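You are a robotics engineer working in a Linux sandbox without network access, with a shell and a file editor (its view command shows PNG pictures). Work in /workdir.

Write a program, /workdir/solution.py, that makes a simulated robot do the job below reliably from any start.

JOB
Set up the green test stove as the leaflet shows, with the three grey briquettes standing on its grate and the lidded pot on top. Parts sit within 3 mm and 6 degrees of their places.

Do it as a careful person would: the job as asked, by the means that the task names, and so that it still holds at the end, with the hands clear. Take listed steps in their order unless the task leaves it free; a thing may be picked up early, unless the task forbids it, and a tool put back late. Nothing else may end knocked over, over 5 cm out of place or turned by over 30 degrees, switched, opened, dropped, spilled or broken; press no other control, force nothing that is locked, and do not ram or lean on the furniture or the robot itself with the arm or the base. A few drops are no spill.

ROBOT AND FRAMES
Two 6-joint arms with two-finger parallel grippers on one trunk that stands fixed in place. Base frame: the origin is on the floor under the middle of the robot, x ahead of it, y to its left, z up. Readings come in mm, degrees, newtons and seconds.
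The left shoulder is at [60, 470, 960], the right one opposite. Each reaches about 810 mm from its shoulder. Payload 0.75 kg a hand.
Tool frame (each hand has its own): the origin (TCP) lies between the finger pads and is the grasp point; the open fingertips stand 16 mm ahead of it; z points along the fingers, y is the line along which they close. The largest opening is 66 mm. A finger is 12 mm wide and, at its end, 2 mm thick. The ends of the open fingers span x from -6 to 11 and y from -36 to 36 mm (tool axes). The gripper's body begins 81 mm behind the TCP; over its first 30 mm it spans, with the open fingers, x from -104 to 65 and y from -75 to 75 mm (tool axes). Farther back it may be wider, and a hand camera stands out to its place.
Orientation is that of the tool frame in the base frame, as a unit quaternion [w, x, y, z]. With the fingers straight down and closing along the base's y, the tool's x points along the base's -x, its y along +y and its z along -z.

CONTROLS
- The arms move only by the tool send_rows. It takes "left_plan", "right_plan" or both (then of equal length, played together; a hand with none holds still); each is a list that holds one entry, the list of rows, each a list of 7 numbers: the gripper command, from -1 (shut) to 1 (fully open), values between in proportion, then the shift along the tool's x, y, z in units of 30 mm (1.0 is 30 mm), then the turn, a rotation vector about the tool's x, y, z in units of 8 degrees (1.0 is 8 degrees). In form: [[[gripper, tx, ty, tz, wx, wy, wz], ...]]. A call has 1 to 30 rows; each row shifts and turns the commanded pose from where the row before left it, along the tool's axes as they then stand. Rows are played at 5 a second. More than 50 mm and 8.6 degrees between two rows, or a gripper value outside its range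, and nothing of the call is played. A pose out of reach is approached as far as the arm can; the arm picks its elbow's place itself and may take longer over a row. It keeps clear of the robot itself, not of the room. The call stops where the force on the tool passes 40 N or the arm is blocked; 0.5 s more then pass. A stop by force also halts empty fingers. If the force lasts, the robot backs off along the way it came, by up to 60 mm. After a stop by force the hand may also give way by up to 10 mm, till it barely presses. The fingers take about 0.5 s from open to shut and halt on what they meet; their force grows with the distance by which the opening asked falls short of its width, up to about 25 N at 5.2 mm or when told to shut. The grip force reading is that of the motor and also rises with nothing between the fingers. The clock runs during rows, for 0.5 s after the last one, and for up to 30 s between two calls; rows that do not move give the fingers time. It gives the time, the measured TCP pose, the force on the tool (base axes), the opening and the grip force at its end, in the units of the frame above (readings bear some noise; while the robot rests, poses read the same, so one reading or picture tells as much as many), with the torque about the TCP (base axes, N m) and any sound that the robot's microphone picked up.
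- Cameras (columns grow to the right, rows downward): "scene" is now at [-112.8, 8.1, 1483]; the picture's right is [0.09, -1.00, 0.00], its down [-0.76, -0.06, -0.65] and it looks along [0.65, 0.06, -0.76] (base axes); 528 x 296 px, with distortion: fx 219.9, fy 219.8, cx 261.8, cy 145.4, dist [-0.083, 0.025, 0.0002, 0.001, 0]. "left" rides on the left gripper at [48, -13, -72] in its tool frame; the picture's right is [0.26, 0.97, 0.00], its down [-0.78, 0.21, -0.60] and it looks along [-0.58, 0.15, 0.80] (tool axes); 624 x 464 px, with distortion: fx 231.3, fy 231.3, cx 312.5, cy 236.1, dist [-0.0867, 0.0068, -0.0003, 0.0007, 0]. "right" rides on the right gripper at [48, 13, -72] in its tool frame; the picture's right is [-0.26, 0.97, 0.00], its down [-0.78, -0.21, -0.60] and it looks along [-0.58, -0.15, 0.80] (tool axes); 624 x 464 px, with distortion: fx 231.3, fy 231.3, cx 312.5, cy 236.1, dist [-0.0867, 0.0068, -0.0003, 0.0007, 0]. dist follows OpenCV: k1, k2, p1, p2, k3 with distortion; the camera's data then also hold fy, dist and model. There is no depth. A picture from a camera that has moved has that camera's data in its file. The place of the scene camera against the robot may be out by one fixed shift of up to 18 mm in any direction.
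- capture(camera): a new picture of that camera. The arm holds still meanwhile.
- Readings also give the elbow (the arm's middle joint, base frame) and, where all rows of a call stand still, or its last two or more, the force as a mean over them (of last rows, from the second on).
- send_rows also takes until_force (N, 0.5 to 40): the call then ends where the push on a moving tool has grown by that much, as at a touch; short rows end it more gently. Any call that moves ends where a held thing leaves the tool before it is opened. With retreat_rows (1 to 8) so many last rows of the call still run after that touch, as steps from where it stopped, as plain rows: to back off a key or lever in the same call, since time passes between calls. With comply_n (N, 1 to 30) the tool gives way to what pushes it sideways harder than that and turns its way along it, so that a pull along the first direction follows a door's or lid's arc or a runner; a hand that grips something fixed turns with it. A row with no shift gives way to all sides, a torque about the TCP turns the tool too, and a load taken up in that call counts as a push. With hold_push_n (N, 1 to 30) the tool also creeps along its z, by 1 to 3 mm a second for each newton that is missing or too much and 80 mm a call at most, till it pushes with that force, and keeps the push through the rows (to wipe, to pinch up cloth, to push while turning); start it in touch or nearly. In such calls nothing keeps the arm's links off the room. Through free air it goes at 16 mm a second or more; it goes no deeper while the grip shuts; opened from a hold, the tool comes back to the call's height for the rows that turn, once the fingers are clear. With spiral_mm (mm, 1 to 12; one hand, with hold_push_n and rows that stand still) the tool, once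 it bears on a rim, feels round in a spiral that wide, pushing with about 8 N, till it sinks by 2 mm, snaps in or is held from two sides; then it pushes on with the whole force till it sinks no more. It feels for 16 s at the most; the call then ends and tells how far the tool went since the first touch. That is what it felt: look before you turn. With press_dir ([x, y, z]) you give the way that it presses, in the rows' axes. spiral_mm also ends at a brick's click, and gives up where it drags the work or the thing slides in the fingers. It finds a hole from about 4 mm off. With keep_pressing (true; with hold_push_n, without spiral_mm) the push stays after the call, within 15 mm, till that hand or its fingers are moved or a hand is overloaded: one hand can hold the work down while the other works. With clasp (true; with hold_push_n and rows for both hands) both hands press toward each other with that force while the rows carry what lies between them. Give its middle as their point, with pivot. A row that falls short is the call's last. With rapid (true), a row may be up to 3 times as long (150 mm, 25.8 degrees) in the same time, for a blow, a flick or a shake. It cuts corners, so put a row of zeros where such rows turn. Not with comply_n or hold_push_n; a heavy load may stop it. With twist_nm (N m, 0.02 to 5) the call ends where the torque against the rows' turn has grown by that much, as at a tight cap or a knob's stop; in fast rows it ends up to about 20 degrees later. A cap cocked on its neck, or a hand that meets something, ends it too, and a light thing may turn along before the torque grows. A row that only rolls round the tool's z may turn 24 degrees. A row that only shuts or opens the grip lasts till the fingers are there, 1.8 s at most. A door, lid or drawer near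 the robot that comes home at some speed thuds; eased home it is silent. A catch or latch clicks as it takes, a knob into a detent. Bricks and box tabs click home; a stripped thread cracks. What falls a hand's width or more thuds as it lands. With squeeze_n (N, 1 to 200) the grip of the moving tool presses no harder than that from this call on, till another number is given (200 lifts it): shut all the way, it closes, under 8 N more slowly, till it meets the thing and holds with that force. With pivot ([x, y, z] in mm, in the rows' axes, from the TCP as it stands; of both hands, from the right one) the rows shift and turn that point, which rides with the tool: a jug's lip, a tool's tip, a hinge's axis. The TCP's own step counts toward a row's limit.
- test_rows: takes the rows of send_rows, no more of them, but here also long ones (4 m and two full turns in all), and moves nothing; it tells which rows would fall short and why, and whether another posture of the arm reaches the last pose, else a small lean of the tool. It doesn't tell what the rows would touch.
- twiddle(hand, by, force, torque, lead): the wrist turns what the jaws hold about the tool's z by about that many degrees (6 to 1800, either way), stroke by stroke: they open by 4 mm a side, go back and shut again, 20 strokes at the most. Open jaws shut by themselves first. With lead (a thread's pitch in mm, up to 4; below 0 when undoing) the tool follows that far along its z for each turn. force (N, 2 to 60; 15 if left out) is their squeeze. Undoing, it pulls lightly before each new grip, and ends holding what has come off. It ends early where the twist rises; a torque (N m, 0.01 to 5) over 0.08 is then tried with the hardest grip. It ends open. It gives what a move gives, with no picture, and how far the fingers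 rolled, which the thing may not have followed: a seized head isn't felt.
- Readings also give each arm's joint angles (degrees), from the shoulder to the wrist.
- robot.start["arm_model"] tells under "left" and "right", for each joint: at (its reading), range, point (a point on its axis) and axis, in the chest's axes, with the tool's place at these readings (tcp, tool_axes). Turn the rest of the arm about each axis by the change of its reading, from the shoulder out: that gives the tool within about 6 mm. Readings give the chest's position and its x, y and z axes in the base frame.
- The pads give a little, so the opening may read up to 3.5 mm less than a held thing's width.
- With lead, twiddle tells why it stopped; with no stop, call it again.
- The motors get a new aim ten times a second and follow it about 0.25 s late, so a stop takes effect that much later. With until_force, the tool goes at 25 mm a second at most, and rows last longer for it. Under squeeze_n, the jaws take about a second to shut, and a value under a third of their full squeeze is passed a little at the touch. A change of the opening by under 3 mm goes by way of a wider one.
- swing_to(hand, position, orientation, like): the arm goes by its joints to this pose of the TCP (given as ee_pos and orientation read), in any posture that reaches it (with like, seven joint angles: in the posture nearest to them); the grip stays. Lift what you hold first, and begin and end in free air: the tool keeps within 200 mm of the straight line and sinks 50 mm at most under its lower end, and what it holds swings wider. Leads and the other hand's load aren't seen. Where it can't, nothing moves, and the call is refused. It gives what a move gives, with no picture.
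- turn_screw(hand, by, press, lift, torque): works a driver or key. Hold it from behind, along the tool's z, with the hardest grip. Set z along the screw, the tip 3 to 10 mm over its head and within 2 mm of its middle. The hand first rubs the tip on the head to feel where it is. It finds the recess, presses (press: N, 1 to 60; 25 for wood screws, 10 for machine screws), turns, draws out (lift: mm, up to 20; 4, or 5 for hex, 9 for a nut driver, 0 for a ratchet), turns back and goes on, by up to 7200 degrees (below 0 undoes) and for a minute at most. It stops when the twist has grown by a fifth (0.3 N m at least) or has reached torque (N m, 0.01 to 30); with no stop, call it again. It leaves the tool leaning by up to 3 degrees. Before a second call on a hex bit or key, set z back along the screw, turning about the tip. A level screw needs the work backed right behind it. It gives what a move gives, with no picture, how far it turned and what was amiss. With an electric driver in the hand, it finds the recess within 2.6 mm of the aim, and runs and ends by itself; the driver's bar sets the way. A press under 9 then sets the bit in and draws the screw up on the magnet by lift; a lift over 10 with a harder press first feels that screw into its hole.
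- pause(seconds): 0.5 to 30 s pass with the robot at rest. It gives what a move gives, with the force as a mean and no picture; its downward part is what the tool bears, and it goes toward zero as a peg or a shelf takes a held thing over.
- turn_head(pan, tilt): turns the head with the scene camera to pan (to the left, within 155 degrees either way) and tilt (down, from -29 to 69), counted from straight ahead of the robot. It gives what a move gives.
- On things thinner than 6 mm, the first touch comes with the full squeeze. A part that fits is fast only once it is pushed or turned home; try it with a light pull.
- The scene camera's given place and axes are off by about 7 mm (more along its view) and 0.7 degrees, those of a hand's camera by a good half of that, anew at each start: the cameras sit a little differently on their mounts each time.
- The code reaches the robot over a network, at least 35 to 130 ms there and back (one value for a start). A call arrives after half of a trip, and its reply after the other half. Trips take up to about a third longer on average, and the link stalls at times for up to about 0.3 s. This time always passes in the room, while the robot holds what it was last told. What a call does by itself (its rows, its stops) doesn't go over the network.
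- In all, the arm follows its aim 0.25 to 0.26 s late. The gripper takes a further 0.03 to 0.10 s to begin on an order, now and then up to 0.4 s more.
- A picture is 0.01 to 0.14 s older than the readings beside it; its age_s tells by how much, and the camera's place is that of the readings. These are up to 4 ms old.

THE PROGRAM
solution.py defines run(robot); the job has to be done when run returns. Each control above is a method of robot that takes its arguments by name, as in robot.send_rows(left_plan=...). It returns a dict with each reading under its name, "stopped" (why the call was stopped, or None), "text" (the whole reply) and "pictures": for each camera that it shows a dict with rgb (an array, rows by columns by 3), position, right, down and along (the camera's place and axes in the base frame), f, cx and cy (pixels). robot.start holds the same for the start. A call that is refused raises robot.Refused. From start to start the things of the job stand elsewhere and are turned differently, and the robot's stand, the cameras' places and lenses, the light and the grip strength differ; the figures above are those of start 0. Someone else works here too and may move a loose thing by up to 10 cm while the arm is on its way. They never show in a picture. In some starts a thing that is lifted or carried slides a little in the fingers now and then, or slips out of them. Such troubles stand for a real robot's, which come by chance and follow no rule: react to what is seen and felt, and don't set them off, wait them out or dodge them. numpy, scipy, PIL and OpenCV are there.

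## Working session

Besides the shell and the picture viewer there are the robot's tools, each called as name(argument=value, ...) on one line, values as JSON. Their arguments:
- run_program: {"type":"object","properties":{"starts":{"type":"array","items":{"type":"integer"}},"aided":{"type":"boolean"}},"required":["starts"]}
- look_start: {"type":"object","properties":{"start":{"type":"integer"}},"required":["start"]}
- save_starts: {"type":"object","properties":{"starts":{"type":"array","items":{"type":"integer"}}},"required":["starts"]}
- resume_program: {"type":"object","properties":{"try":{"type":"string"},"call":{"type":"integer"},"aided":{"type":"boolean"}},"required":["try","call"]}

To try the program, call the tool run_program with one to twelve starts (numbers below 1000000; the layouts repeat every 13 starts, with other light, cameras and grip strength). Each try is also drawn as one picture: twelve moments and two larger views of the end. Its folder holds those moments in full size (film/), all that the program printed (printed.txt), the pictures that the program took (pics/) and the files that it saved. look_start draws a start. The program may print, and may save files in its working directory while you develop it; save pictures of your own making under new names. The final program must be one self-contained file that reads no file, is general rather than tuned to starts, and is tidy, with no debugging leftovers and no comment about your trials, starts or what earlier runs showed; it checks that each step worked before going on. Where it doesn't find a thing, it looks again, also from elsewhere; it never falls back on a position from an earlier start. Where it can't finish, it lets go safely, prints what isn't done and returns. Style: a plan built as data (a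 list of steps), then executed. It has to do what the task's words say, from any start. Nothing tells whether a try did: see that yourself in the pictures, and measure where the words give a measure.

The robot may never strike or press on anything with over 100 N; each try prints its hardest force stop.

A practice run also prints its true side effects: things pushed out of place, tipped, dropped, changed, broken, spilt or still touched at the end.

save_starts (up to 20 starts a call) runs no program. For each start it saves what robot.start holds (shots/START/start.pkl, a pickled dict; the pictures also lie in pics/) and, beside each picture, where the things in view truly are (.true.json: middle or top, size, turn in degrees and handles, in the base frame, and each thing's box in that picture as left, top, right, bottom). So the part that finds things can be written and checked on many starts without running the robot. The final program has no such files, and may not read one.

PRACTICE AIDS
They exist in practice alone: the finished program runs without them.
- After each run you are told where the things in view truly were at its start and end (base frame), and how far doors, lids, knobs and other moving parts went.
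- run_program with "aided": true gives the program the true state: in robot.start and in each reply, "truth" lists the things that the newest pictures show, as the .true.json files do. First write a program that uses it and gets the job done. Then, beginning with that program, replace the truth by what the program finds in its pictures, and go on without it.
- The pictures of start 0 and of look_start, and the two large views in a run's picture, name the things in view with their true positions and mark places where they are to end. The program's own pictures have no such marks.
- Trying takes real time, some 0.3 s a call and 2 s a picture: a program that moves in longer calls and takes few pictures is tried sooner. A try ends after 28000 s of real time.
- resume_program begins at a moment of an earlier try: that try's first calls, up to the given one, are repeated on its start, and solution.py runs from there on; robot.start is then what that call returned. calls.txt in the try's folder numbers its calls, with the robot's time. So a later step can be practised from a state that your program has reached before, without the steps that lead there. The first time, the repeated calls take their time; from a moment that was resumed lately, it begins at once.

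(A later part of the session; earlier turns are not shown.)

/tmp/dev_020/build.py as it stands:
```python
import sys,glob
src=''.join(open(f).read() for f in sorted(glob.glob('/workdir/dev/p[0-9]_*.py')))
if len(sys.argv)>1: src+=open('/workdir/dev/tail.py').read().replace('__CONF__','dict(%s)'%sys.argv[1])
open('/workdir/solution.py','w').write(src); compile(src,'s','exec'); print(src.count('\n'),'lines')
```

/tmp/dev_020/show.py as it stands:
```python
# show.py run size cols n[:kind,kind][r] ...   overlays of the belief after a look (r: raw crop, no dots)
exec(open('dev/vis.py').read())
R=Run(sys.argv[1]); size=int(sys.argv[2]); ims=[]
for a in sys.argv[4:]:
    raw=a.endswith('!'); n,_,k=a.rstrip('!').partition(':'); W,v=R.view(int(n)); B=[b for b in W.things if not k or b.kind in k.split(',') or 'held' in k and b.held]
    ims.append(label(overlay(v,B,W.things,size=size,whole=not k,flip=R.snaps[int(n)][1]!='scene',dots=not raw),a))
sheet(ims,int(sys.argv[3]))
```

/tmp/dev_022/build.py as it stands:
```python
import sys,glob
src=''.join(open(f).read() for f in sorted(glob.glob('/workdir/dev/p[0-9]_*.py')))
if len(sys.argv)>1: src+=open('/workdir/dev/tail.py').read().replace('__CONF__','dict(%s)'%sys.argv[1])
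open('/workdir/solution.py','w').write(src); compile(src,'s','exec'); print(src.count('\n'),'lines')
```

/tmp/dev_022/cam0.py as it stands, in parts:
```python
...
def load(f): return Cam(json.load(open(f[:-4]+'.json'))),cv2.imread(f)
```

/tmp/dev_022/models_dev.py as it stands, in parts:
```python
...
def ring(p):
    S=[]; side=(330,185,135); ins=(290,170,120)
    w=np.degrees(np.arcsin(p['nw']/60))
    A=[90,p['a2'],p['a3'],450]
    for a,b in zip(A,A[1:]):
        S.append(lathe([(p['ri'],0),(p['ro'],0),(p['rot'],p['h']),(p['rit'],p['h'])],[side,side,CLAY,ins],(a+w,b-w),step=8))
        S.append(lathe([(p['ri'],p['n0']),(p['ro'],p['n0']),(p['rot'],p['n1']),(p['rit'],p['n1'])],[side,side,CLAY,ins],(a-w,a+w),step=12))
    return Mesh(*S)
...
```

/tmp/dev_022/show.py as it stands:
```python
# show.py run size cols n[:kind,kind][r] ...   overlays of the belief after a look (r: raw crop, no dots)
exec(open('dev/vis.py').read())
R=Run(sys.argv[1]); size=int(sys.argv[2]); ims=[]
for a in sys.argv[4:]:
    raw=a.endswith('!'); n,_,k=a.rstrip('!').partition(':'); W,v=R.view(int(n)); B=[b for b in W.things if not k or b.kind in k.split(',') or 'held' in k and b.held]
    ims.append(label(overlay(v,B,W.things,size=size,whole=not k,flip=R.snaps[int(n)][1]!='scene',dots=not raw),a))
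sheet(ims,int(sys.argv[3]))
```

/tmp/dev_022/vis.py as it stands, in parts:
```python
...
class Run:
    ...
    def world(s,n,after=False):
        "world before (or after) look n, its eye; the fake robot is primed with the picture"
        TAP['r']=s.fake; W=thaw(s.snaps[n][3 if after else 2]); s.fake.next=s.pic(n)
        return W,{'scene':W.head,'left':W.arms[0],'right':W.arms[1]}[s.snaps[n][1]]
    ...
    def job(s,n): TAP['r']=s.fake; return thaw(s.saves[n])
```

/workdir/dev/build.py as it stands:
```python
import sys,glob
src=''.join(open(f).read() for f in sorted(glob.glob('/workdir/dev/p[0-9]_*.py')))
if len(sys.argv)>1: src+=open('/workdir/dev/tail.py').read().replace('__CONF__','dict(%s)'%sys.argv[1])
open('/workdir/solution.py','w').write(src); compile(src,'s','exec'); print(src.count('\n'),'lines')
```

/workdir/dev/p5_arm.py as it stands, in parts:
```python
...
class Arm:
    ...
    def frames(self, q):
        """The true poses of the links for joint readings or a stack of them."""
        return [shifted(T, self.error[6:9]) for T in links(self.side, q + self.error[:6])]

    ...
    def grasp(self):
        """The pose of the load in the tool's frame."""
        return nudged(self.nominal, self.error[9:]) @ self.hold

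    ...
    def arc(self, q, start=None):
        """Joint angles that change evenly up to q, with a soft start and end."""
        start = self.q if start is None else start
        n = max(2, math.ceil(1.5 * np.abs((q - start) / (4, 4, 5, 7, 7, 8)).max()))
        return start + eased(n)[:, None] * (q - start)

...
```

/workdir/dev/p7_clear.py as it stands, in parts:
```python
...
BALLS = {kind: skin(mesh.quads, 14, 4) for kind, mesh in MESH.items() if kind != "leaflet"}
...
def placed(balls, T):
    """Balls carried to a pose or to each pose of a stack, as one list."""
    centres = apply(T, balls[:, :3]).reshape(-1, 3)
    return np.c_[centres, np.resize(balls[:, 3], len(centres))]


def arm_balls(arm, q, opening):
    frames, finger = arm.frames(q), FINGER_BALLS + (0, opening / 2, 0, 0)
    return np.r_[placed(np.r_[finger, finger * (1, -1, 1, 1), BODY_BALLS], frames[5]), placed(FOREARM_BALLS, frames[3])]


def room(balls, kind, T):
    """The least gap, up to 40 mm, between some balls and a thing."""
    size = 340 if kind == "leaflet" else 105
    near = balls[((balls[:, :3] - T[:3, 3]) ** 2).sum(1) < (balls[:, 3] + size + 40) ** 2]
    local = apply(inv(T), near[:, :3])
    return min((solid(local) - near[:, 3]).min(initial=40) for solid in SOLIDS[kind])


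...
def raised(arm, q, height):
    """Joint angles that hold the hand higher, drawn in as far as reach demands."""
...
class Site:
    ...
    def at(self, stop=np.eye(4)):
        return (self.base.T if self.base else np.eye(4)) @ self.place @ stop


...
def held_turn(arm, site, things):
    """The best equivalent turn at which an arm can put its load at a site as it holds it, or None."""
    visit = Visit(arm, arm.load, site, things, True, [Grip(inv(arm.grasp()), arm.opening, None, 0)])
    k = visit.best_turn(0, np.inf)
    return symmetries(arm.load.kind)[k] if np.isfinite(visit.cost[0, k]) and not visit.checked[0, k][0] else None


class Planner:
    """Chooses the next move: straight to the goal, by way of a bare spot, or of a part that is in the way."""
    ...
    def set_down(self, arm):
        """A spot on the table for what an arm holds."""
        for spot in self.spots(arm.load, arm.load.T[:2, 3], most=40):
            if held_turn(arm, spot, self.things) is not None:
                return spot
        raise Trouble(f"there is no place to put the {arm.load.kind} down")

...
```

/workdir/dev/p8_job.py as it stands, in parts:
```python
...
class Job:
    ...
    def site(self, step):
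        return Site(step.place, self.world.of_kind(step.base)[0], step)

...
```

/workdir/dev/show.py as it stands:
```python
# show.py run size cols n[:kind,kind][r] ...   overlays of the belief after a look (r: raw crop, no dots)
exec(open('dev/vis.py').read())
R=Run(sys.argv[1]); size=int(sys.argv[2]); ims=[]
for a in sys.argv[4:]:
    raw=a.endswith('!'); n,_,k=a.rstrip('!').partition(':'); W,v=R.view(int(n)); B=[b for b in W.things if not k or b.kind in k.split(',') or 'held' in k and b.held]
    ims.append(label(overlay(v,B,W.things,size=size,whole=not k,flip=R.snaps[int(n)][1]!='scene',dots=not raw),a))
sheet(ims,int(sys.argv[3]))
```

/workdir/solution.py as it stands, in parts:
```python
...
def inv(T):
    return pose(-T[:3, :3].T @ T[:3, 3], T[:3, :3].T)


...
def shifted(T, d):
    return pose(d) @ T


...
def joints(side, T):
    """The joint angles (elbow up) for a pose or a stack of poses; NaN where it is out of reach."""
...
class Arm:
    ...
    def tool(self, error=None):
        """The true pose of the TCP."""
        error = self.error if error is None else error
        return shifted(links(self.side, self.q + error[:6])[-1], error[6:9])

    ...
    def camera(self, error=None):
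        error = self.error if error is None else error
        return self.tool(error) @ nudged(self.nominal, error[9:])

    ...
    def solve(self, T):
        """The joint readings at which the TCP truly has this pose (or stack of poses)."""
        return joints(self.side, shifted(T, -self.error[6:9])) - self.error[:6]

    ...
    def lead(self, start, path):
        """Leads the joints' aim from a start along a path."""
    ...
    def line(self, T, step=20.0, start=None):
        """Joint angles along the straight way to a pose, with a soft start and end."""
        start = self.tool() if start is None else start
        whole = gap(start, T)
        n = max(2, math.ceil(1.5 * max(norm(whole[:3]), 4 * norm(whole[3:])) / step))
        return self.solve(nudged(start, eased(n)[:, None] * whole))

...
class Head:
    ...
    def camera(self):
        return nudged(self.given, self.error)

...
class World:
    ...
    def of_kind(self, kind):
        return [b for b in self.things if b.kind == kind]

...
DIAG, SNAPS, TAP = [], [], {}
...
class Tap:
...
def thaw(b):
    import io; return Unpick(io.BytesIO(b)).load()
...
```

View /workdir/pics/m.png

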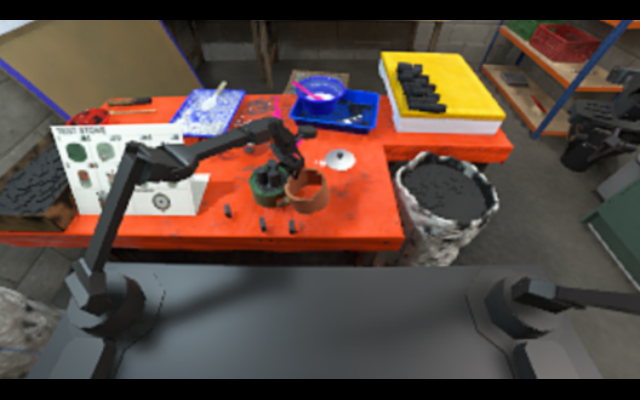

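```bash
cd /workdir && cat > dev/x_lift.py <<'E'
def run(robot):
    TAP['r'] = r = Tap(robot); TAP['saves'] = {}
    sn = {s[0]: s for s in pickle.load(open('/workdir/runs/023_start34/log.pkl', 'rb'))[0]}
    w = thaw(sn[296][3]); arm = w.arms[0]; ring = w.of_kind('ring')[0]
    arm.load, arm.hold, arm.width, arm.awkward, ring.held = ring, inv(arm.camera()) @ ring.T, arm.opening, False, True
    home = arm.tool(); h = np.radians(arm.q[0]); u = np.array([np.cos(h), np.sin(h), 0])
    def show(tag):
        F = np.array(r.last['left_force'])
        print(tag, 'z %.0f' % (arm.tool()[2, 3] - home[2, 3]), arm.q[1:3], 'rad %.0f tan %.0f z %.0f' % (F @ u, F @ np.cross((0, 0, 1), u), F[2]), 'c-q', (joints('left', arm.aim) - arm.q)[1:5] if arm.aim is not None else 'STOP')
    show('start')
    for z in (3, 6, 10, 15, 20, 30, 40, 50, 60, 50, 40, 30, 20, 10):
        try: arm.lead(arm.q, arm.solve(shifted(home, (0, 0, z)))[None])
        except Trouble: pass
        show('step')
    for step in (3, 8, 16):
        for z in (70, 10):
            try: arm.lead(arm.q, arm.line(shifted(home, (0, 0, z)), step))
            except Trouble as t: print(str(t)[:40])
            show('line%d' % step)
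E
python3 dev/build.py "" && cat dev/x_lift.py >> solution.py
```

```text
1845 lines
```

resume_program(try="023_start34", call=296, aided=true)

```text
start 34: the program ran to its end; ended at 546 s after 32 calls; force stops 13, the hardest at 40 N; side effects: st pot is still touched; picture: runs/024_start34/film.png
truly, at the start (base frame, mm): silver ash pan middle [391.0, -185.0, 764.0], turned -68.0 degrees; black grate middle [551.0, 325.0, 774.0], turned -100.0 degrees; grey test briquette middle [343.0, -73.0, 783.0], turned -93.0 degrees; grey test briquette middle [413.0, -45.0, 783.0], turned 172.0 degrees; grey test briquette middle [521.0, -171.0, 783.0], turned 77.0 degrees; clay fire ring middle [516.0, -43.0, 787.0], turned -93.0 degrees; black pot rest middle [356.0, 50.0, 770.0], turned -16.0 degrees; black pot rest middle [344.0, 165.0, 770.0], turned 14.0 degrees; black pot rest middle [395.0, 287.0, 770.0], turned -165.0 degrees; silver test pot middle [738.0, 248.0, 780.0], turned 173.0 degrees; silver pot lid middle [660.0, -93.0, 768.0], turned -91.0 degrees; green stove body middle [500.0, 150.0, 785.0], turned -45.0 degrees; pink serving spoon middle [697.0, 87.0, 757.0], turned 166.0 degrees
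truly, at the end (base frame, mm): silver ash pan middle [482.0, 133.0, 770.0], turned -45.0 degrees; black grate middle [502.0, 150.0, 824.0], turned 49.0 degrees; grey test briquette middle [526.0, 144.0, 839.0], turned -46.0 degrees; grey test briquette middle [492.0, 177.0, 839.0], turned 130.0 degrees; grey test briquette middle [481.0, 131.0, 839.0], turned 24.0 degrees; clay fire ring middle [515.0, -41.0, 795.0], turned -93.0 degrees; black pot rest middle [335.0, 72.0, 770.0], turned 1.0 degrees; black pot rest middle [344.0, 165.0, 770.0], turned 14.0 degrees; black pot rest middle [395.0, 287.0, 770.0], turned -165.0 degrees; silver test pot middle [738.0, 248.0, 780.0], turned 173.0 degrees; silver pot lid middle [660.0, -93.0, 768.0], turned -91.0 degrees; green stove body middle [500.0, 150.0, 785.0], turned -45.0 degrees; pink serving spoon middle [697.0, 87.0, 757.0], turned 166.0 degrees; steel pipe mould middle [879.0, -142.0, 774.0], turned -54.0 degrees
start z 0 [56.2 50.4] rad -12 tan 1 z 0 c-q [-2.   0.1  0.3 -0.3]
step z 2 [56.2 49.8] rad 5 tan 1 z -6 c-q [-3.   0.1  0.3 -0.7]
step z 1 [56.2 50.2] rad 2 tan 0 z -1 c-q STOP
step z 0 [56.1 50.2] rad -3 tan 1 z -11 c-q [-3.5 -0.6  0.3 -0.2]
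step z 3 [56.  49.8] rad 2 tan 0 z -1 c-q STOP
step z 2 [56.  50.1] rad 5 tan 1 z -0 c-q STOP
step z 10 [55.9 48.6] rad 2 tan -0 z -15 c-q [-4.8 -0.   0.5 -0.6]
step z 14 [55.8 47.9] rad 6 tan -1 z -1 c-q STOP
step z 10 [55.9 48.2] rad -3 tan 0 z -0 c-q STOP
step z 11 [55.9 47.8] rad 6 tan -0 z -1 c-q STOP
step z 8 [55.9 48.3] rad -4 tan -1 z -2 c-q STOP
step z 6 [55.6 49.5] rad -5 tan 0 z -2 c-q STOP
step z 7 [55.5 49.9] rad -9 tan -0 z -2 c-q STOP
step z 7 [55.5 50.2] rad 29 tan -1 z -9 c-q [-3.6 -1.1  0.1  0. ]
step z 8 [55.4 50.4] rad -14 tan 0 z -8 c-q [-2.8 -0.8  0.4 -0.3]
the left arm stopped in row 9 (left hand
line3 z 8 [55.4 50.3] rad -1 tan -0 z -2 c-q STOP
line3 z 9 [55.3 50.3] rad -10 tan 1 z -8 c-q [-2.7 -0.8  0.4 -0.1]
the left arm stopped in row 10 (left han
line8 z 14 [55.2 48.9] rad 8 tan -0 z -1 c-q STOP
line8 z 8 [55.5 50.2] rad -1 tan -0 z -6 c-q [-2.8 -0.   0.6 -0.6]
the left arm stopped in row 7 (left hand
line16 z 19 [55.3 47.5] rad 5 tan -1 z 1 c-q STOP
line16 z 8 [55.4 50.4] rad 17 tan -0 z -5 c-q [-2.8 -0.2  0.2 -0.7]
```

```bash
cd /workdir && cat > dev/f4.py <<'E'
import pickle, numpy as np
np.set_printoptions(precision=2, suppress=True, linewidth=200)
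for s in (8,11):
    L = pickle.load(open(f'runs/022_start{s}/log.pkl','rb'))
    for i in (0,80,120,200):
        B = L[i:i+20]
        side,q,j = B[0][:3]
        c = np.array([b[3] for b in B]); m = np.array([b[4] for b in B])
        print(s,side, q[1:3], 'j',j)
        print('   m-c J2', (m-c)[:,1]); print('   m-c J3', (m-c)[:,2]); print('   m-c J5', (m-c)[:,4])
E
python3 dev/f4.py
```

```text
8 right [ 5. 95.] j 1
   m-c J2 [ 0.52 -0.06  0.04  0.03  0.04  0.65  1.25  1.84  2.37  2.33  2.29  2.21  2.24  2.27  2.37  1.65  1.06  0.49 -0.04  0.05]
   m-c J3 [0.46 0.52 0.47 0.36 0.47 0.48 0.48 0.48 0.39 0.48 0.31 0.37 0.38 0.35 0.42 0.41 0.33 0.29 0.3  0.34]
   m-c J5 [ 0.04 -0.08 -0.13  0.25  0.02  0.08  0.07  0.07  0.17  0.3   0.28  0.24  0.17  0.37  0.35  0.06  0.31  0.34  0.26  0.01]
8 right [45. 50.] j 1
   m-c J2 [1.16 0.63 0.38 0.42 0.45 1.1  1.63 2.27 2.85 3.13 3.32 3.15 3.33 3.44 3.52 2.86 2.24 1.69 1.11 0.61]
   m-c J3 [ 0.78  0.59  0.47  0.56  0.48  0.35  0.52  0.39  0.4   0.62  0.57  0.67  0.43  0.49  0.13  0.15  0.18  0.06 -0.02  0.15]
   m-c J5 [-0.51 -0.27 -0.2  -0.28 -0.13  0.11  0.08  0.26  0.25 -0.16 -0.11 -0.17  0.19  0.14  0.53  0.04  0.04  0.32  0.37  0.03]
8 right [58. 36.] j 1
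   m-c J2 [1.71 1.05 0.55 0.72 0.46 1.18 1.72 2.26 2.81 3.2  3.17 3.34 3.42 3.17 3.25 2.68 2.   1.38 0.85 0.24]
   m-c J3 [-0.65  0.26  0.24  0.31  0.57  0.58  1.08  0.96  0.57  0.71  0.78  0.44  0.32  0.37  0.54  0.41  0.64  1.49  1.36  1.74]
   m-c J5 [ 0.45 -0.21 -0.03  0.19 -0.07 -0.08 -0.43 -0.2   0.09  0.06 -0.06 -0.02  0.28  0.35  0.17  0.41 -0.02 -0.5  -0.2  -0.35]
8 left [58. 36.] j 1
   m-c J2 [ 0.91  0.36  0.24 -0.02  0.14  0.77  1.45  1.96  2.58  2.99  2.81  3.4   2.87  3.34  3.35  2.54  2.01  1.39  0.81  0.31]
   m-c J3 [1.8  1.26 1.39 1.46 1.71 1.65 1.49 1.57 1.51 1.61 1.7  0.92 1.29 0.64 0.48 0.85 0.63 0.74 0.77 0.47]
   m-c J5 [-0.72 -0.05 -0.36 -0.39 -0.53 -0.44 -0.27 -0.2  -0.53 -0.52 -0.56  0.15  0.04  0.15  0.51 -0.3   0.03 -0.13 -0.11  0.12]
11 right [ 5. 95.] j 1
   m-c J2 [0.62 0.07 0.17 0.18 0.18 0.77 1.34 1.94 2.39 2.3  2.2  2.23 2.26 2.18 2.12 1.49 0.88 0.26 0.03 0.  ]
   m-c J3 [0.44 0.51 0.31 0.32 0.32 0.31 0.4  0.33 0.4  0.35 0.36 0.35 0.37 0.44 0.31 0.37 0.43 0.5  0.36 0.46]
   m-c J5 [ 0.08 -0.04  0.23  0.16  0.2   0.39  0.05  0.09  0.16  0.32  0.19  0.17  0.14  0.13  0.37  0.21 -0.17 -0.18  0.18 -0.04]
11 right [45. 50.] j 1
   m-c J2 [1.2  0.65 0.43 0.35 0.58 1.3  1.9  2.46 3.01 3.16 3.26 3.13 3.2  3.15 3.12 2.5  1.89 1.27 0.68 0.37]
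   m-c J3 [0.56 0.52 0.61 0.49 0.42 0.17 0.16 0.23 0.26 0.46 0.56 0.54 0.55 0.48 0.48 0.51 0.5  0.53 0.76 0.56]
   m-c J5 [ 0.16  0.14 -0.02 -0.08  0.01  0.37  0.35  0.35  0.34 -0.22 -0.29  0.04  0.17  0.11  0.17 -0.12  0.09  0.05 -0.2  -0.25]
11 right [58. 36.] j 1
   m-c J2 [1.19 0.59 0.66 0.43 0.44 1.04 1.64 2.21 2.84 3.42 3.5  3.65 3.26 3.33 3.1  2.35 1.69 1.08 0.49 0.44]
   m-c J3 [ 0.44  0.44  0.09  0.46  0.39  0.21  0.2   0.34  0.21 -0.01  0.13 -0.06  0.44  0.66  0.52  0.82  0.95  0.86  0.87  0.91]
   m-c J5 [ 0.06  0.14  0.38  0.12  0.18  0.47  0.49 -0.04  0.25  0.46  0.27  0.47  0.08 -0.01  0.17 -0.21 -0.19 -0.05 -0.2  -0.14]
11 left [58. 36.] j 1
   m-c J2 [0.94 0.5  0.36 0.31 0.01 0.66 1.37 1.93 2.52 2.71 2.95 2.85 3.22 2.92 2.95 2.23 1.62 1.04 0.41 0.36]
   m-c J3 [1.04 0.66 0.74 0.54 1.22 1.26 0.33 0.85 1.12 1.35 1.27 1.61 0.76 0.74 0.62 0.87 1.15 1.07 1.18 0.68]
   m-c J5 [-0.03  0.07 -0.03  0.19 -0.37 -0.07  0.68  0.13 -0.1  -0.44  0.01 -0.21  0.41 -0.01  0.27 -0.07 -0.55 -0.26 -0.43  0.15]
```

```bash
cd /workdir && python3 - <<'E'
import glob,collections,numpy as np
W=collections.defaultdict(list)
for f in sorted(glob.glob('runs/023_*/diag.txt')):
    for l in open(f):
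        w=l.split()
        if len(w)>3 and w[2]=='weight': W[w[3]].append(float(w[4]))
for k,v in W.items(): print(k,len(v),np.percentile(v,[10,50,90]).round(1))
E
sed -n '/PICK pot/,$p' runs/023_start28/diag.txt | cut -c1-190 | tr -s ' ' | head -16;  sed -n '/PICK pot/,$p' runs/023_start35/diag.txt | grep -v "aim\|again" | cut -c1-190 | tr -s ' ' | head -44
```

```text
briquette 60 [-0.7  1.8  4.5]
pan 14 [2.8 4.6 8.8]
grate 12 [ 3.8  7.8 11. ]
ring 19 [ 9.4 12.7 15.4]
rest 30 [ 2.6  5.7 10.7]
pot 13 [-0.3  3.5  9.7]
lid 6 [-0.8  0.9  1.9]
 454 770 PICK pot [635.2 293.4 749.8] left pitch 20 w 2 cost 2.3 to goal
 458 782 jaws 25 -> 25.9
 459 782 look left le83 po77
 461 784 look left le88 po64
 464 789 jaws 0 -> 2.4
 465 789 look left le92 po38!
 466 793 weight pot 5.5
 467 793 look left le92 PO7! | slid [-0. -0. 0. -0. -0. -0.] tilt 0.3 true 2
 470 803 look left ri91 PO20! br39! re60 | slid [-0. -0.1 -0. -0. -0. -0. ] tilt 0.3 true 1 off [-2.6 -0.7 45.3]
 470 803 TROUBLE the pot is not where it was
 470 803 again
 471 805 TROUBLE there is no clear way for the left arm
 471 805 again
 471 805 TROUBLE there is no clear way for the left arm
 471 805 again
 471 805 TROUBLE there is no clear way for the left arm
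 469 821 PICK pot [724. 164.4 749.9] left pitch 35 w 30 cost 4.8 to goal
 472 829 jaws 48 -> 47.8
 473 829 look left po63
 475 832 look left po57
 478 836 jaws 0 -> 31.3
 479 836 look left po66
 480 840 weight pot 3.9
 481 840 look left li80 PO57 | slid [-0. 0. 0. -0. -0. -0.] tilt 0.4 true 0
 483 845 look left st55 ri82 pa91 PO64 gr25! br27! br52 br36! re77 re62 | slid [-0.2 -1.1 0.5 1.2 -0.1 -0.9] tilt 1.4 true 0 off [-0.4 -1.3 44.4]
 485 848 look left st42! ri71 pa100 PO67 gr0! br29! br49 re62 re54 | slid [-0.2 -1.1 0.5 1.2 -0.1 -0.9] tilt 0.2 true 1 off [ 0.1 0.6 12.4]
 485 848 TROUBLE the stove is not where it was
 486 851 REGAIN stove [461.7 93. 749.8]
 490 862 look scene st81 le84 ri91 pa78 li98 re84 re81
 494 874 jaws 66 -> 65.8
 495 874 look right st66 ri80 pa74 li84 br75 br48 br42! re68 re97 re68
 500 891 look left st66 ri80 pa100 PO56 gr35! br27! br51 br22! re75 re60 | slid [-0.2 -1.1 0.5 1.2 -0.1 -0.9] tilt 0.3 true 2 off [ 0.2 0.7 44.1]
 502 894 look left st46 ri73 pa95 PO54 gr6! br36! br51 re66 re51 | slid [-0.2 -1.1 0.5 1.2 -0.1 -0.9] tilt 0.1 true 1 off [ 0.4 1. 11.5]
 506 900 look left st54 ri65 pa95 PO49 br11! br32! re70 re52 | slid [-0.2 -1.1 0.5 1.2 -0.1 -0.9] tilt 0.5 true 1 off [ 1.3 -0.2 1.5]
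 506 900 insert pot True [ 1.3 -0.2 1.5]
 508 904 look left st51 ri68 pa95 PO64 br33! br40! re64 re51 | slid [-0.2 -1.1 0.5 1.2 -0.1 -0.9] tilt 0.3 true 1 off [-1.2 -0.7 10.4]
 512 910 look left st53 ri67 pa95 PO51 br25! br21! re70 re57 | slid [-0.2 -1.1 0.5 1.2 -0.1 -0.9] tilt 0.5 true 1 off [0.3 0.7 1.6]
 512 910 insert pot True [0.3 0.7 1.6]
 514 913 jaws 42 -> 42.3
 516 916 look left st60 ri71 pa90 po70 br52 re97 re54
 516 916 PUT pot [2.2 0.4 0.3] true [ 2.2 -0.8 1. ] tilt 0 fwd/left bel [-1.8 1.3] true [-2.1 0.7]
 516 916 REGAIN pot [461.8 95.4 906.1]
 519 923 jaws 66 -> 66.1
 520 923 look left st49 ri86 pa90 po65 re59
 520 923 PICK pot [461.7 95.8 906.1] left pitch 10 w 2 cost 0.5 to goal
 523 929 jaws 25 -> 25.2
 524 929 look left st100 ri85 po65 re94
 526 932 look left st93 le86 ri82 li95 po60 re95
 531 940 jaws 0 -> 1.2
 532 940 TRUTH silver test pot [446.0, 105.0, 935.0] -48.0 tilt 0
 532 940 look left le93 ri68 po33! re24!
 533 943 weight pot 3.5
 534 943 look left st40! ri22! PO10! re30! | slid [-0. 0. -0. -0. 0. 0.] tilt 0.4 true 0
 536 946 look left le86 ri50 PO8! re50 | slid [-0. 0. 0. 0. -0. -0.] tilt 0.5 true 1 off [-0.4 0.1 42.6]
 536 946 TROUBLE the pot is not where it was
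 537 948 TROUBLE there is no clear way for the left arm
 537 948 TROUBLE there is no clear way for the left arm
 537 948 TROUBLE there is no clear way for the left arm
 537 948 TROUBLE there is no clear way for the left arm
 537 948 TROUBLE there is no clear way for the left arm
```

```bash
cd /workdir && python3 dev/show.py 023_start28 500 3 461:pot 465:pot 467:pot && cp pics/m.png /tmp/m1.png && python3 dev/show.py 023_start35 500 3 526:pot 532:pot 536:pot && python3 -c "
import cv2,numpy as np
cv2.imwrite('pics/m.png',np.vstack([cv2.imread('/tmp/m1.png'),cv2.imread('pics/m.png')]))"
```

```text
(no output)
```

View /workdir/pics/m.png

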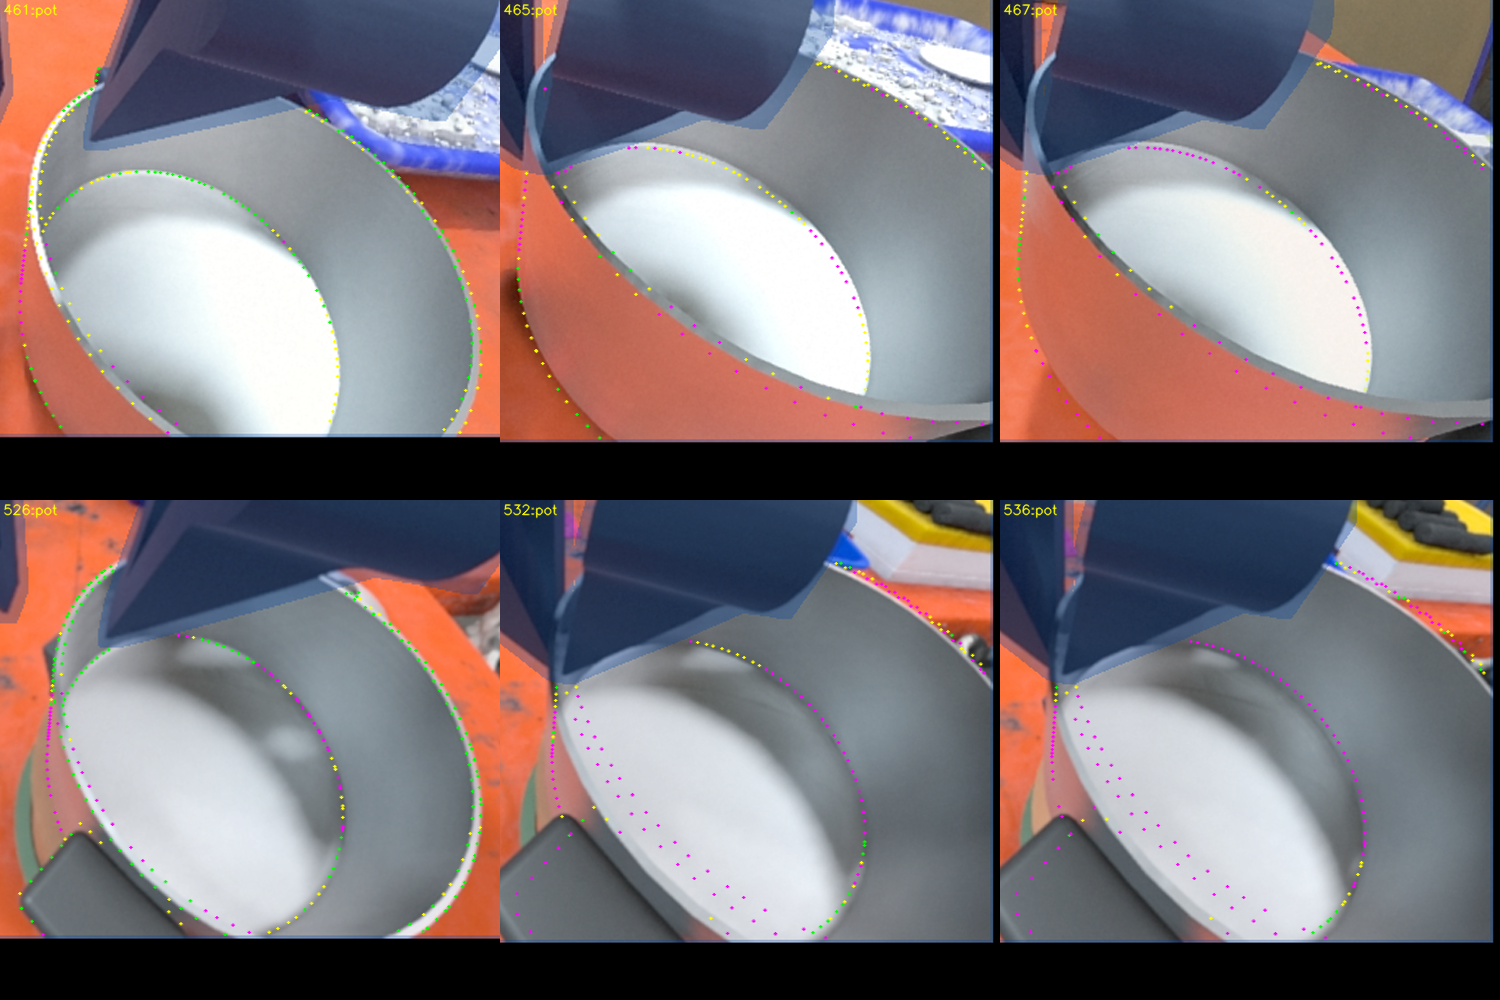

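```bash
cd /workdir && cat dev/p3_vision.py
```

```text
# ---------------------------------------------------------------- fitting meshes to pictures

class Body:
    """A thing with a mesh and a believed pose."""

    def __init__(self, kind, T, mesh=None):
        self.kind, self.T, self.mesh = kind, T, mesh or MESH[kind]
        self.held = False
        self.lost = False                       # in hand or not, it was not seen where it should be
        self.step = None                        # the step of the plan for which it was put in place
        self.votes = None                       # the evidence for each yaw, as long as that is unsure
        self.match, self.seen = 0.0, 0          # in the latest fit: the share of edge points that matched, and their number

    def correct(self, step):
        self.T = nudged(self.T, step)


class Edges:
    """Points on a body's visible edges, with the change of colour expected across each."""

    def __init__(self, body, points, runs, change=None, vague=None):
        self.body, self.points, self.runs, self.change, self.vague = body, points, runs, change, vague

    def response(self, slope):
        """How well changes of colour suit the points. Where one side's colour is vague, any change counts in part."""
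        size = np.linalg.norm(slope, axis=-1) + 1e-6
        along = np.maximum((slope * self.change).sum(-1), 0)
        return np.maximum(along * along / size, size * self.vague)


class View:
    """One picture with its camera."""

    def __init__(self, picture):
        self.rgb = np.asarray(picture["rgb"], np.float32)
        self.f = np.array([picture["f"], picture.get("fy", picture["f"])])
        self.centre = np.array([picture["cx"], picture["cy"]])
        self.dist = np.array(picture.get("dist", np.zeros(5)), float)
        axes = np.array([picture["right"], picture["down"], picture["along"]], float).T
        self.T = pose(picture["position"], Rotation.from_matrix(axes).as_matrix())
        self.blurs = {}
        self.free = np.zeros(self.rgb.shape[:2], np.float32)
        self.free[2:-2, 2:-2] = 1
        radii = np.arange(0, 2.6, 0.02)
        growth = np.diff(radii * (1 + radii ** 2 * np.polyval(self.dist[[4, 1, 0]], radii ** 2))) / 0.02
        self.widest = radii[np.argmax(np.r_[growth, 0] < 0.25)]     # beyond this the lens model folds back

    def blurred(self, sigma):
        if sigma not in self.blurs:
            self.blurs[sigma] = cv2.GaussianBlur(self.rgb, (0, 0), sigma)
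        return self.blurs[sigma]

    def pixels(self, rays):
        k1, k2, p1, p2, k3 = self.dist
        x, y = rays[..., 0], rays[..., 1]
        r2 = np.minimum(x * x + y * y, self.widest ** 2)
        gain = 1 + r2 * (k1 + r2 * (k2 + r2 * k3))
        bent = np.stack([x * gain + 2 * p1 * x * y + p2 * (r2 + 2 * x * x),
                         y * gain + 2 * p2 * x * y + p1 * (r2 + 2 * y * y)], -1)
        return bent * self.f + self.centre

    def rays(self, points):
        local = apply(inv(self.T), points)
        return local[..., :2] / np.maximum(local[..., 2:], 5.0)

    def sample(self, image, rays):
        uv = self.pixels(rays).astype(np.float32)
        return cv2.remap(image, uv[..., 0], uv[..., 1], cv2.INTER_LINEAR)

    def shows(self, rays):
        return (self.sample(self.free, rays) > 0.99) & (np.linalg.norm(rays, axis=-1) < self.widest)

    def silhouette(self, mesh, T, margin):
        mask = np.zeros(self.free.shape, np.uint8)
        borders = np.linspace(mesh.quads, np.roll(mesh.quads, -1, 1), 5).transpose(1, 2, 0, 3).reshape(-1, 20, 3)
        for border in self.pixels(self.rays(apply(T, borders))):
            cv2.fillPoly(mask, [np.round(border).astype(np.int32)], 1)
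        return cv2.dilate(mask, np.ones((2 * margin + 1,) * 2)) > 0

    def colours(self):
        """For each family of colours, where the picture has it."""
        red, green, blue = np.moveaxis(self.blurred(0.7) + 8, 2, 0)
        warmth, blueness = np.log(red / green), np.log(blue / green)
        table = (warmth > 0.8) & (blueness < 0.2)
        light = np.maximum(red, green) / (np.median(red[table]) if table.any() else 200)
        leafy = (warmth < -0.18) & (blueness < -0.05)
        return {"table": table, "green": leafy, "dark": (warmth < 0.6) & (light < 0.62) & (blueness < 0.45) & ~leafy,
                "pale": (np.abs(warmth) < 0.3) & (np.abs(blueness) < 0.3) & (light > 0.55) & ~leafy,
                "clay": (warmth > 0.25) & (warmth < 0.8) & (blueness < -0.1) & (light > 0.4)}

    def across(self, points, ahead):
        """The rays to edge points and the unit normals of the edges in the picture."""
        rays = self.rays(points)
        return rays, unit(self.rays(ahead) - rays)[..., ::-1] * (1, -1)

    def edges(self, bodies, others=(), count=520, anywhere=False, telling=False):
        """The visible edges of some bodies, given the others that may hide them or lie behind."""
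        if not bodies:
            return []
        everything = list(dict.fromkeys([*bodies, *others]))
        quads = np.concatenate([apply(inv(self.T) @ b.T, b.mesh.quads) for b in everything])
        paint = np.concatenate([b.mesh.colours * (0.5 + 0.5 * np.maximum(b.mesh.normals @ b.T[2, :3], -0.3))[:, None]
                                for b in everything] + [[TABLE]])
        found = []
        for body in bodies:
            eye = apply(inv(body.T), self.T[:3, 3])
            spacing = 2.0 * norm(eye) / self.f[0]
            points, runs, tells = body.mesh.outline(eye, spacing)
            if telling:
                points, runs = np.r_[points[:1], points[tells]], np.r_[runs[:1], runs[tells]]
            elif len(points) > count:
                points, runs, _ = body.mesh.outline(eye, spacing * len(points) / count)
            rays, normals = self.across(apply(body.T, points), apply(body.T, points + 0.2 * runs))
            keep = np.linalg.norm(rays, axis=1) < self.widest if anywhere else self.shows(rays[None])[0]
            edge = Edges(body, points[:0], runs[:0])
            if keep.any():
                side = 1.2 * normals[keep] / self.f[0]
                face, depth = cast(quads, np.concatenate([rays[keep], rays[keep] + side, rays[keep] - side]))
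                face, depth = face.reshape(3, -1), depth.reshape(3, -1)
                change = paint[face[1]] - paint[face[2]]
                contrast = np.linalg.norm(change, axis=1) / (paint[face[1]] + paint[face[2]] + 40).mean(1)
                good = (depth[0] > apply(inv(self.T) @ body.T, points[keep])[:, 2] - 0.8) & (contrast > 0.12)
                keep[keep] = good
                vague = np.maximum(0.3 * (face[1:] < 0), 0.8 * (paint[face[1:]].sum(2) == 0)).max(0)
                edge = Edges(body, points[keep], runs[keep], unit(change[good]), vague[good])
            found.append(edge)
        return found

    def measure(self, edge, reach):
        """Looks up to reach pixels across each edge point: the rays found, the normals and the weights."""
        rays, normals = self.across(apply(edge.body.T, edge.points), apply(edge.body.T, edge.points + 0.2 * edge.runs))
        steps = np.arange(-reach - 1.5, reach + 1.6, 0.5)
        probes = rays[:, None] + normals[:, None] * (steps / self.f[0])[:, None]
        colours = self.sample(self.blurred(0.7), probes)
        response = edge.response((colours[:, 2:] - colours[:, :-2]).swapaxes(0, 1)).T
        strength = response / (colours[:, 1:-1].mean(2) + 40) * self.shows(probes)[:, 1:-1]
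        middle = response[:, 1:-1]
        peak = (middle >= response[:, :-2]) & (middle > response[:, 2:]) & (strength[:, 1:-1] > 0.025)
        merit = peak * np.sqrt(np.clip(strength[:, 1:-1], 0, 0.3)) * np.exp(-0.5 * (steps[2:-2] / (0.8 * reach)) ** 2)
        k, rows = merit.argmax(1) + 1, np.arange(len(rays))
        before, at, after = (response[rows, k + i] for i in (-1, 0, 1))
        offset = steps[k + 1] + 0.25 * (before - after) / np.minimum(before - 2 * at + after, -1e-6)
        weight = (merit.max(1) > 0) * np.clip(strength[rows, k] / 0.12, 0, 1)
        return rays + normals * (np.where(weight > 0, offset, 0) / self.f[0])[:, None], normals, weight

    def residuals(self, edge, found, normals):
        """How far (pixels) edge points lie from what was found, and the derivatives by the body's and camera's twists."""
        world = apply(edge.body.T, edge.points)
        local = apply(inv(self.T), world)
        depth = np.maximum(local[:, 2:], 5.0)
        rays = local[:, :2] / depth
        slope = np.c_[normals, -(normals * rays).sum(1)] * self.f[0] / depth @ self.T[:3, :3].T
        J = np.c_[slope, np.radians(np.cross(world - edge.body.T[:3, 3], slope)),
                  -slope, -np.radians(np.cross(world - self.T[:3, 3], slope))]
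        return ((rays - found) * normals).sum(1) * self.f[0], J

    def slack(self, body):
        """Within how many pixels a body's edges can be expected to fit."""
        return max(1.0, body.mesh.rough * self.f[0] / norm(body.T[:3, 3] - self.T[:3, 3]))

    def leeway(self, edge, prior):
        """By how many pixels an edge may be off, given the covariance of the body's and the camera's twists."""
        J = self.residuals(edge, *self.measure(edge, 1)[:2])[1]
        return math.sqrt(np.mean((J @ prior * J).sum(1)))

    def fit(self, bodies, others, prior):
        """Moves the bodies and the camera till the edges lie on those in the picture. Held bodies ride with the camera.

        prior is the covariance of their twists, the camera's last. Gives the covariance after the fit.
        """
        riders = [b for b in dict.fromkeys([*bodies, *others]) if b.held]
        columns = [np.r_[6 * i:6 * i + 6, len(prior) - 6:len(prior)] for i in range(len(bodies))]
        stiffness, moved = np.linalg.inv(prior), np.zeros(len(prior))
        edges = self.edges(bodies, others)
        widest = np.clip([2.5 * self.leeway(e, prior[np.ix_(c, c)]) if len(e.points) else 0 for e, c in zip(edges, columns)], 3, 20)
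        for turn in range(3 + math.ceil(math.log(widest.max() / 2, 1.5))):
            if turn % 3 == 2:
                edges = self.edges(bodies, others)
            reaches = np.maximum(np.round(2 * widest / 1.5 ** max(turn - 1, 0)) / 2, [round(2 * self.slack(b)) for b in bodies])
            measured = [(e, c, r, self.measure(e, r)) for e, c, r in zip(edges, columns, reaches) if len(e.points)]
            for _ in range(3):
                H, g = stiffness.copy(), stiffness @ moved
                for edge, c, reach, (found, normals, weight) in measured:
                    error, J = self.residuals(edge, found, normals)
                    weight = 0.7 * weight / (1 + (error / (0.35 * reach)) ** 2) ** 2 / self.slack(edge.body) ** 2
                    H[np.ix_(c, c)] += J.T @ (J * weight[:, None])
                    g[c] += J.T @ (weight * error)
                step = -np.linalg.solve(H, g)
                moved += step
                for body, c in zip(bodies, columns):
                    body.correct(step[c[:6]])
                before, self.T = self.T, nudged(self.T, step[-6:])
                for body in riders:
                    body.T = self.T @ inv(before) @ body.T
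        self.rate(bodies, others)
        return np.linalg.inv(H)

    def rate(self, bodies, others):
        """Notes for each body how many of its edge points are in view and what share of them matches."""
        for edge in self.edges(bodies, others):
            body = edge.body
            body.match, body.seen = 0.0, len(edge.points)
            if body.seen:
                found, normals, weight = self.measure(edge, round(3 * self.slack(body)))
                body.match = float(np.mean((np.abs(self.residuals(edge, found, normals)[0]) < self.slack(body)) & (weight > 0)))

    def scores(self, edge, poses, gauge):
        """How well a body's edges, blurred by gauge pixels, suit the picture at each of a stack of poses."""
        rays, normals = self.across(apply(poses, edge.points), apply(poses, edge.points + 0.2 * edge.runs))
        a, b = (self.sample(self.blurred(0.8 * gauge), rays + normals * side * gauge / self.f[0]) for side in (1, -1))
        strength = np.minimum(edge.response(a - b) / ((a + b).mean(2) / 2 + 40), 0.5)
        shown = self.shows(rays)
        return (np.sqrt(strength) * shown).sum(1) / np.maximum(shown.sum(1), 0.5 * len(edge.points))

    def search(self, bodies, others, pivot, prior, gauges=(5, 3, 2, 1)):
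        """The rigid motion of some bodies, drawn as a twist about a pivot, that best suits the picture."""
        edges = [e for e in self.edges(bodies, others, 110, True) if len(e.points) > 8]
        random = np.random.default_rng(0)
        best = np.zeros((1, 6))
        for turn, gauge in enumerate(gauges):
            count, scatter = (1000, 0.3 * 0.55 ** turn) if turn else (3000, 1.2)
            twists = np.r_[best, best[random.integers(len(best), size=count)]
                           + scatter * random.multivariate_normal(np.zeros(6), prior, count)]
            motions = nudged(pivot, twists) @ inv(pivot)
            total = np.zeros(len(twists))
            for edge in edges:
                total += len(edge.points) * self.scores(edge, motions @ edge.body.T, gauge)
            best = twists[np.argsort(-total)[:60 // (turn + 1)]]
        return nudged(pivot, best[0]) @ inv(pivot)

    def scan(self, body, others, radius, yaws):
        """The best of the places and turns round a body's pose, with its score."""
        home = body.T
        pixel = norm(home[:3, 3] - self.T[:3, 3]) / self.f[0]
        stride = max(1.3 * pixel, radius / 8)
        span = np.arange(-math.ceil(radius / stride), math.ceil(radius / stride) + 1) * stride
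        shifts = np.array([(x, y, 0, 0, 0, 0) for x in span for y in span if math.hypot(x, y) <= radius + stride / 2])
        best = (-1.0, home)
        for yaw in yaws:
            body.T = nudged(home, (0, 0, 0, 0, 0, yaw))
            edge = self.edges([body], others, 180, True)[0]
            if len(edge.points) > 8:
                poses = nudged(body.T, shifts)
                scores = self.scores(edge, poses, max(1, round(0.6 * stride / pixel)))
                best = max(best, (scores.max(), poses[scores.argmax()]), key=lambda entry: entry[0])
        body.T = home
        return best

    def evidence(self, body, others, yaws):
        """For each yaw of a nearly round body: how much its keys, notches or handles speak for it."""
        home, votes = body.T, np.zeros(len(yaws))
        pixel = norm(home[:3, 3] - self.T[:3, 3]) / self.f[0]
        others = [b for b in others if norm(b.T[:3, 3] - home[:3, 3]) < 170]
        for i, yaw in enumerate(yaws):
            body.T = nudged(home, (0, 0, 0, 0, 0, yaw - yaw_of(home)))
            edge = self.edges([body], others, telling=True)[0]
            if len(edge.points) > 3:
                votes[i] = (self.scores(edge, body.T[None], max(1, round(0.9 / pixel)))[0] - 0.2) * 2 * len(edge.points)
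        body.T = home
        return votes
```

```bash
cd /workdir && cat dev/p2_parts.py | sed -n 1,78p | cut -c1-170 | grep -n "rough\|Mesh(\|^MESH\|^[A-Z_, ]* = " ; cat > /tmp/q.py <<'E'
exec(open('dev/vis.py').read())
for name,n in (('023_start28',470),('023_start35',536)):
    R=Run(name); W,arm=R.world(n,True); job=R.job(max(k for k in R.saves if k<n))
    P=Planner(W.arms,W.things,job.bare); site=P.set_down(arm); turn=held_turn(arm,site,W.things)
    goal=arm.solve(site.at(site.way.approach[0])@turn@inv(arm.grasp()))
    print(site.at()[:3,3],arm.q,goal)
    def gaps(q):
        balls=np.r_[arm_balls(arm,q,arm.opening),placed(BALLS[arm.load.kind],arm.frames(q)[5]@arm.grasp())]
        return {b.kind:round(room(balls,b.kind,b.T)) for b in W.things if not b.held and room(balls,b.kind,b.T)<25}
    print(gaps(arm.q),gaps(goal))
    for first,last in ((50,0),(110,110),(190,190)):
        stops=[arm.q,raised(arm,arm.q,first),*[raised(arm,goal,last)][:last],goal]
        print(first,last,[gaps(arm.arc(b,a)) for a,b in zip(stops,stops[1:])])
E
python3 /tmp/q.py
```

```text
5:TABLE, IRON, WOOD, PAPER = (235, 85, 40), (62, 68, 74), (220, 190, 145), (230, 240, 230)
6:SHADOWED = (0, 0, 0)             # stands for a face whose shade cannot be foretold
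7:THIRDS = (90, 210, 330)          # keys and notches; the stove's door lies at 270 degrees
8:DOOR_X, SILL_Z, DOOR_Z, LEDGE_Z, SEAT_Z, RIM_Z = 35.5, 5.0, 40.0, 50.5, 62.5, 68.3
9:RING_MID, RING_H, NOTCH_Z = 60.4, 75.0, 65.0
10:GRATE_T, CROTCH_Z, REST_H, POT_H, LIP_Z, RIDGE_X = 6.0, 11.7, 40.0, 60.0, 8.0, 58.0
24:    return Mesh(floor, top, *walls, *keys)
29:    return Mesh(*[lathe([(55.6, low), (65.3, low), (65.3, high), (55.6, high)], colours, (a + first, a + last), 8.3)
36:    return Mesh(wall, *[block(56, 76.5, -15, 15, 41, 48.5, (50, 54, 58), flat(0, 0, 0, a)) for a in (0, 180)])
43:    return Mesh(sweep(wall, [(270, 170, 160), (215, 235, 245), (230, 260, 280), steel], True),
44:                block(-32, 32, -36, 67.5, 0, 2, steel), block(-6.3, 6.3, -70, -38, 8, 26, WOOD), rough=0.8)
47:MESH = {
52:    "grate": Mesh(lathe([(0, 0), (52, 0), (52, GRATE_T), (0, GRATE_T)], IRON),
54:    "briquette": Mesh(lathe([(0, 0), (12, 0), (17.7, 6.5), (17.7, 60), (16.4, 64.4), (0, 66)], (75, 80, 88), step=15), rough=1.5),
55:    "rest": Mesh(prism([(-12.7, CROTCH_Z), (12.7, CROTCH_Z), (19.2, REST_H), (-19.2, REST_H)], -7.9, 7.9, IRON),
57:    "lid": Mesh(lathe([(0, 0), (53, 0), (53, LIP_Z), (59, LIP_Z), (59, 9), (0, 16.5)], (190, 210, 230)),
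59:    "leaflet": Mesh(prism([(-96.5, 0), (-93, 0), (RIDGE_X + 3.5, 265), (RIDGE_X, 265)], -210, 210, PAPER),
60:                    block(-93, 96.5, -210, 210, 0, 3, PAPER), rough=2.0),
64:FINGER = [(16, -1, 8.8, 0, 1.9), (-39, -21.2, 19.7, 5.6, 26.4), (-49.4, -21.7, 29.3, 6.3, 25),
74:    return Mesh(*finger_solids(opening, sections))
78:    return Mesh(*finger_solids(opening), block(-60, 15, -75, 75, -110, -80, IRON))
[415. 245. 750.] [-33.8   29.89  60.33 -13.35  72.45  41.16] [-40.01   7.04 119.34  24.34  49.56 -89.96]
{} {'stove': 18, 'ring': 18}
50 0 [{}, {'stove': 16, 'ring': -9, 'grate': 23, 'briquette': 6, 'rest': 14}]
110 110 [{}, {}, {'stove': 18, 'ring': 16}]
190 190 [{}, {}, {'stove': 18, 'ring': 13}]
[580. 175. 750.] [-37.89  25.1   66.24   0.21  79.86 -23.29] [-21.64  57.56  29.32  -9.71  85.17  37.74]
{} {'stove': 17, 'ring': 18, 'rest': 6}
50 0 [{}, {'stove': 17, 'ring': -8, 'briquette': 12, 'rest': 24}]
110 110 [{}, {}, {'stove': 17, 'ring': 14, 'rest': -4}]
190 190 [{}, {}, {'stove': 17, 'ring': 15, 'rest': -3}]
```

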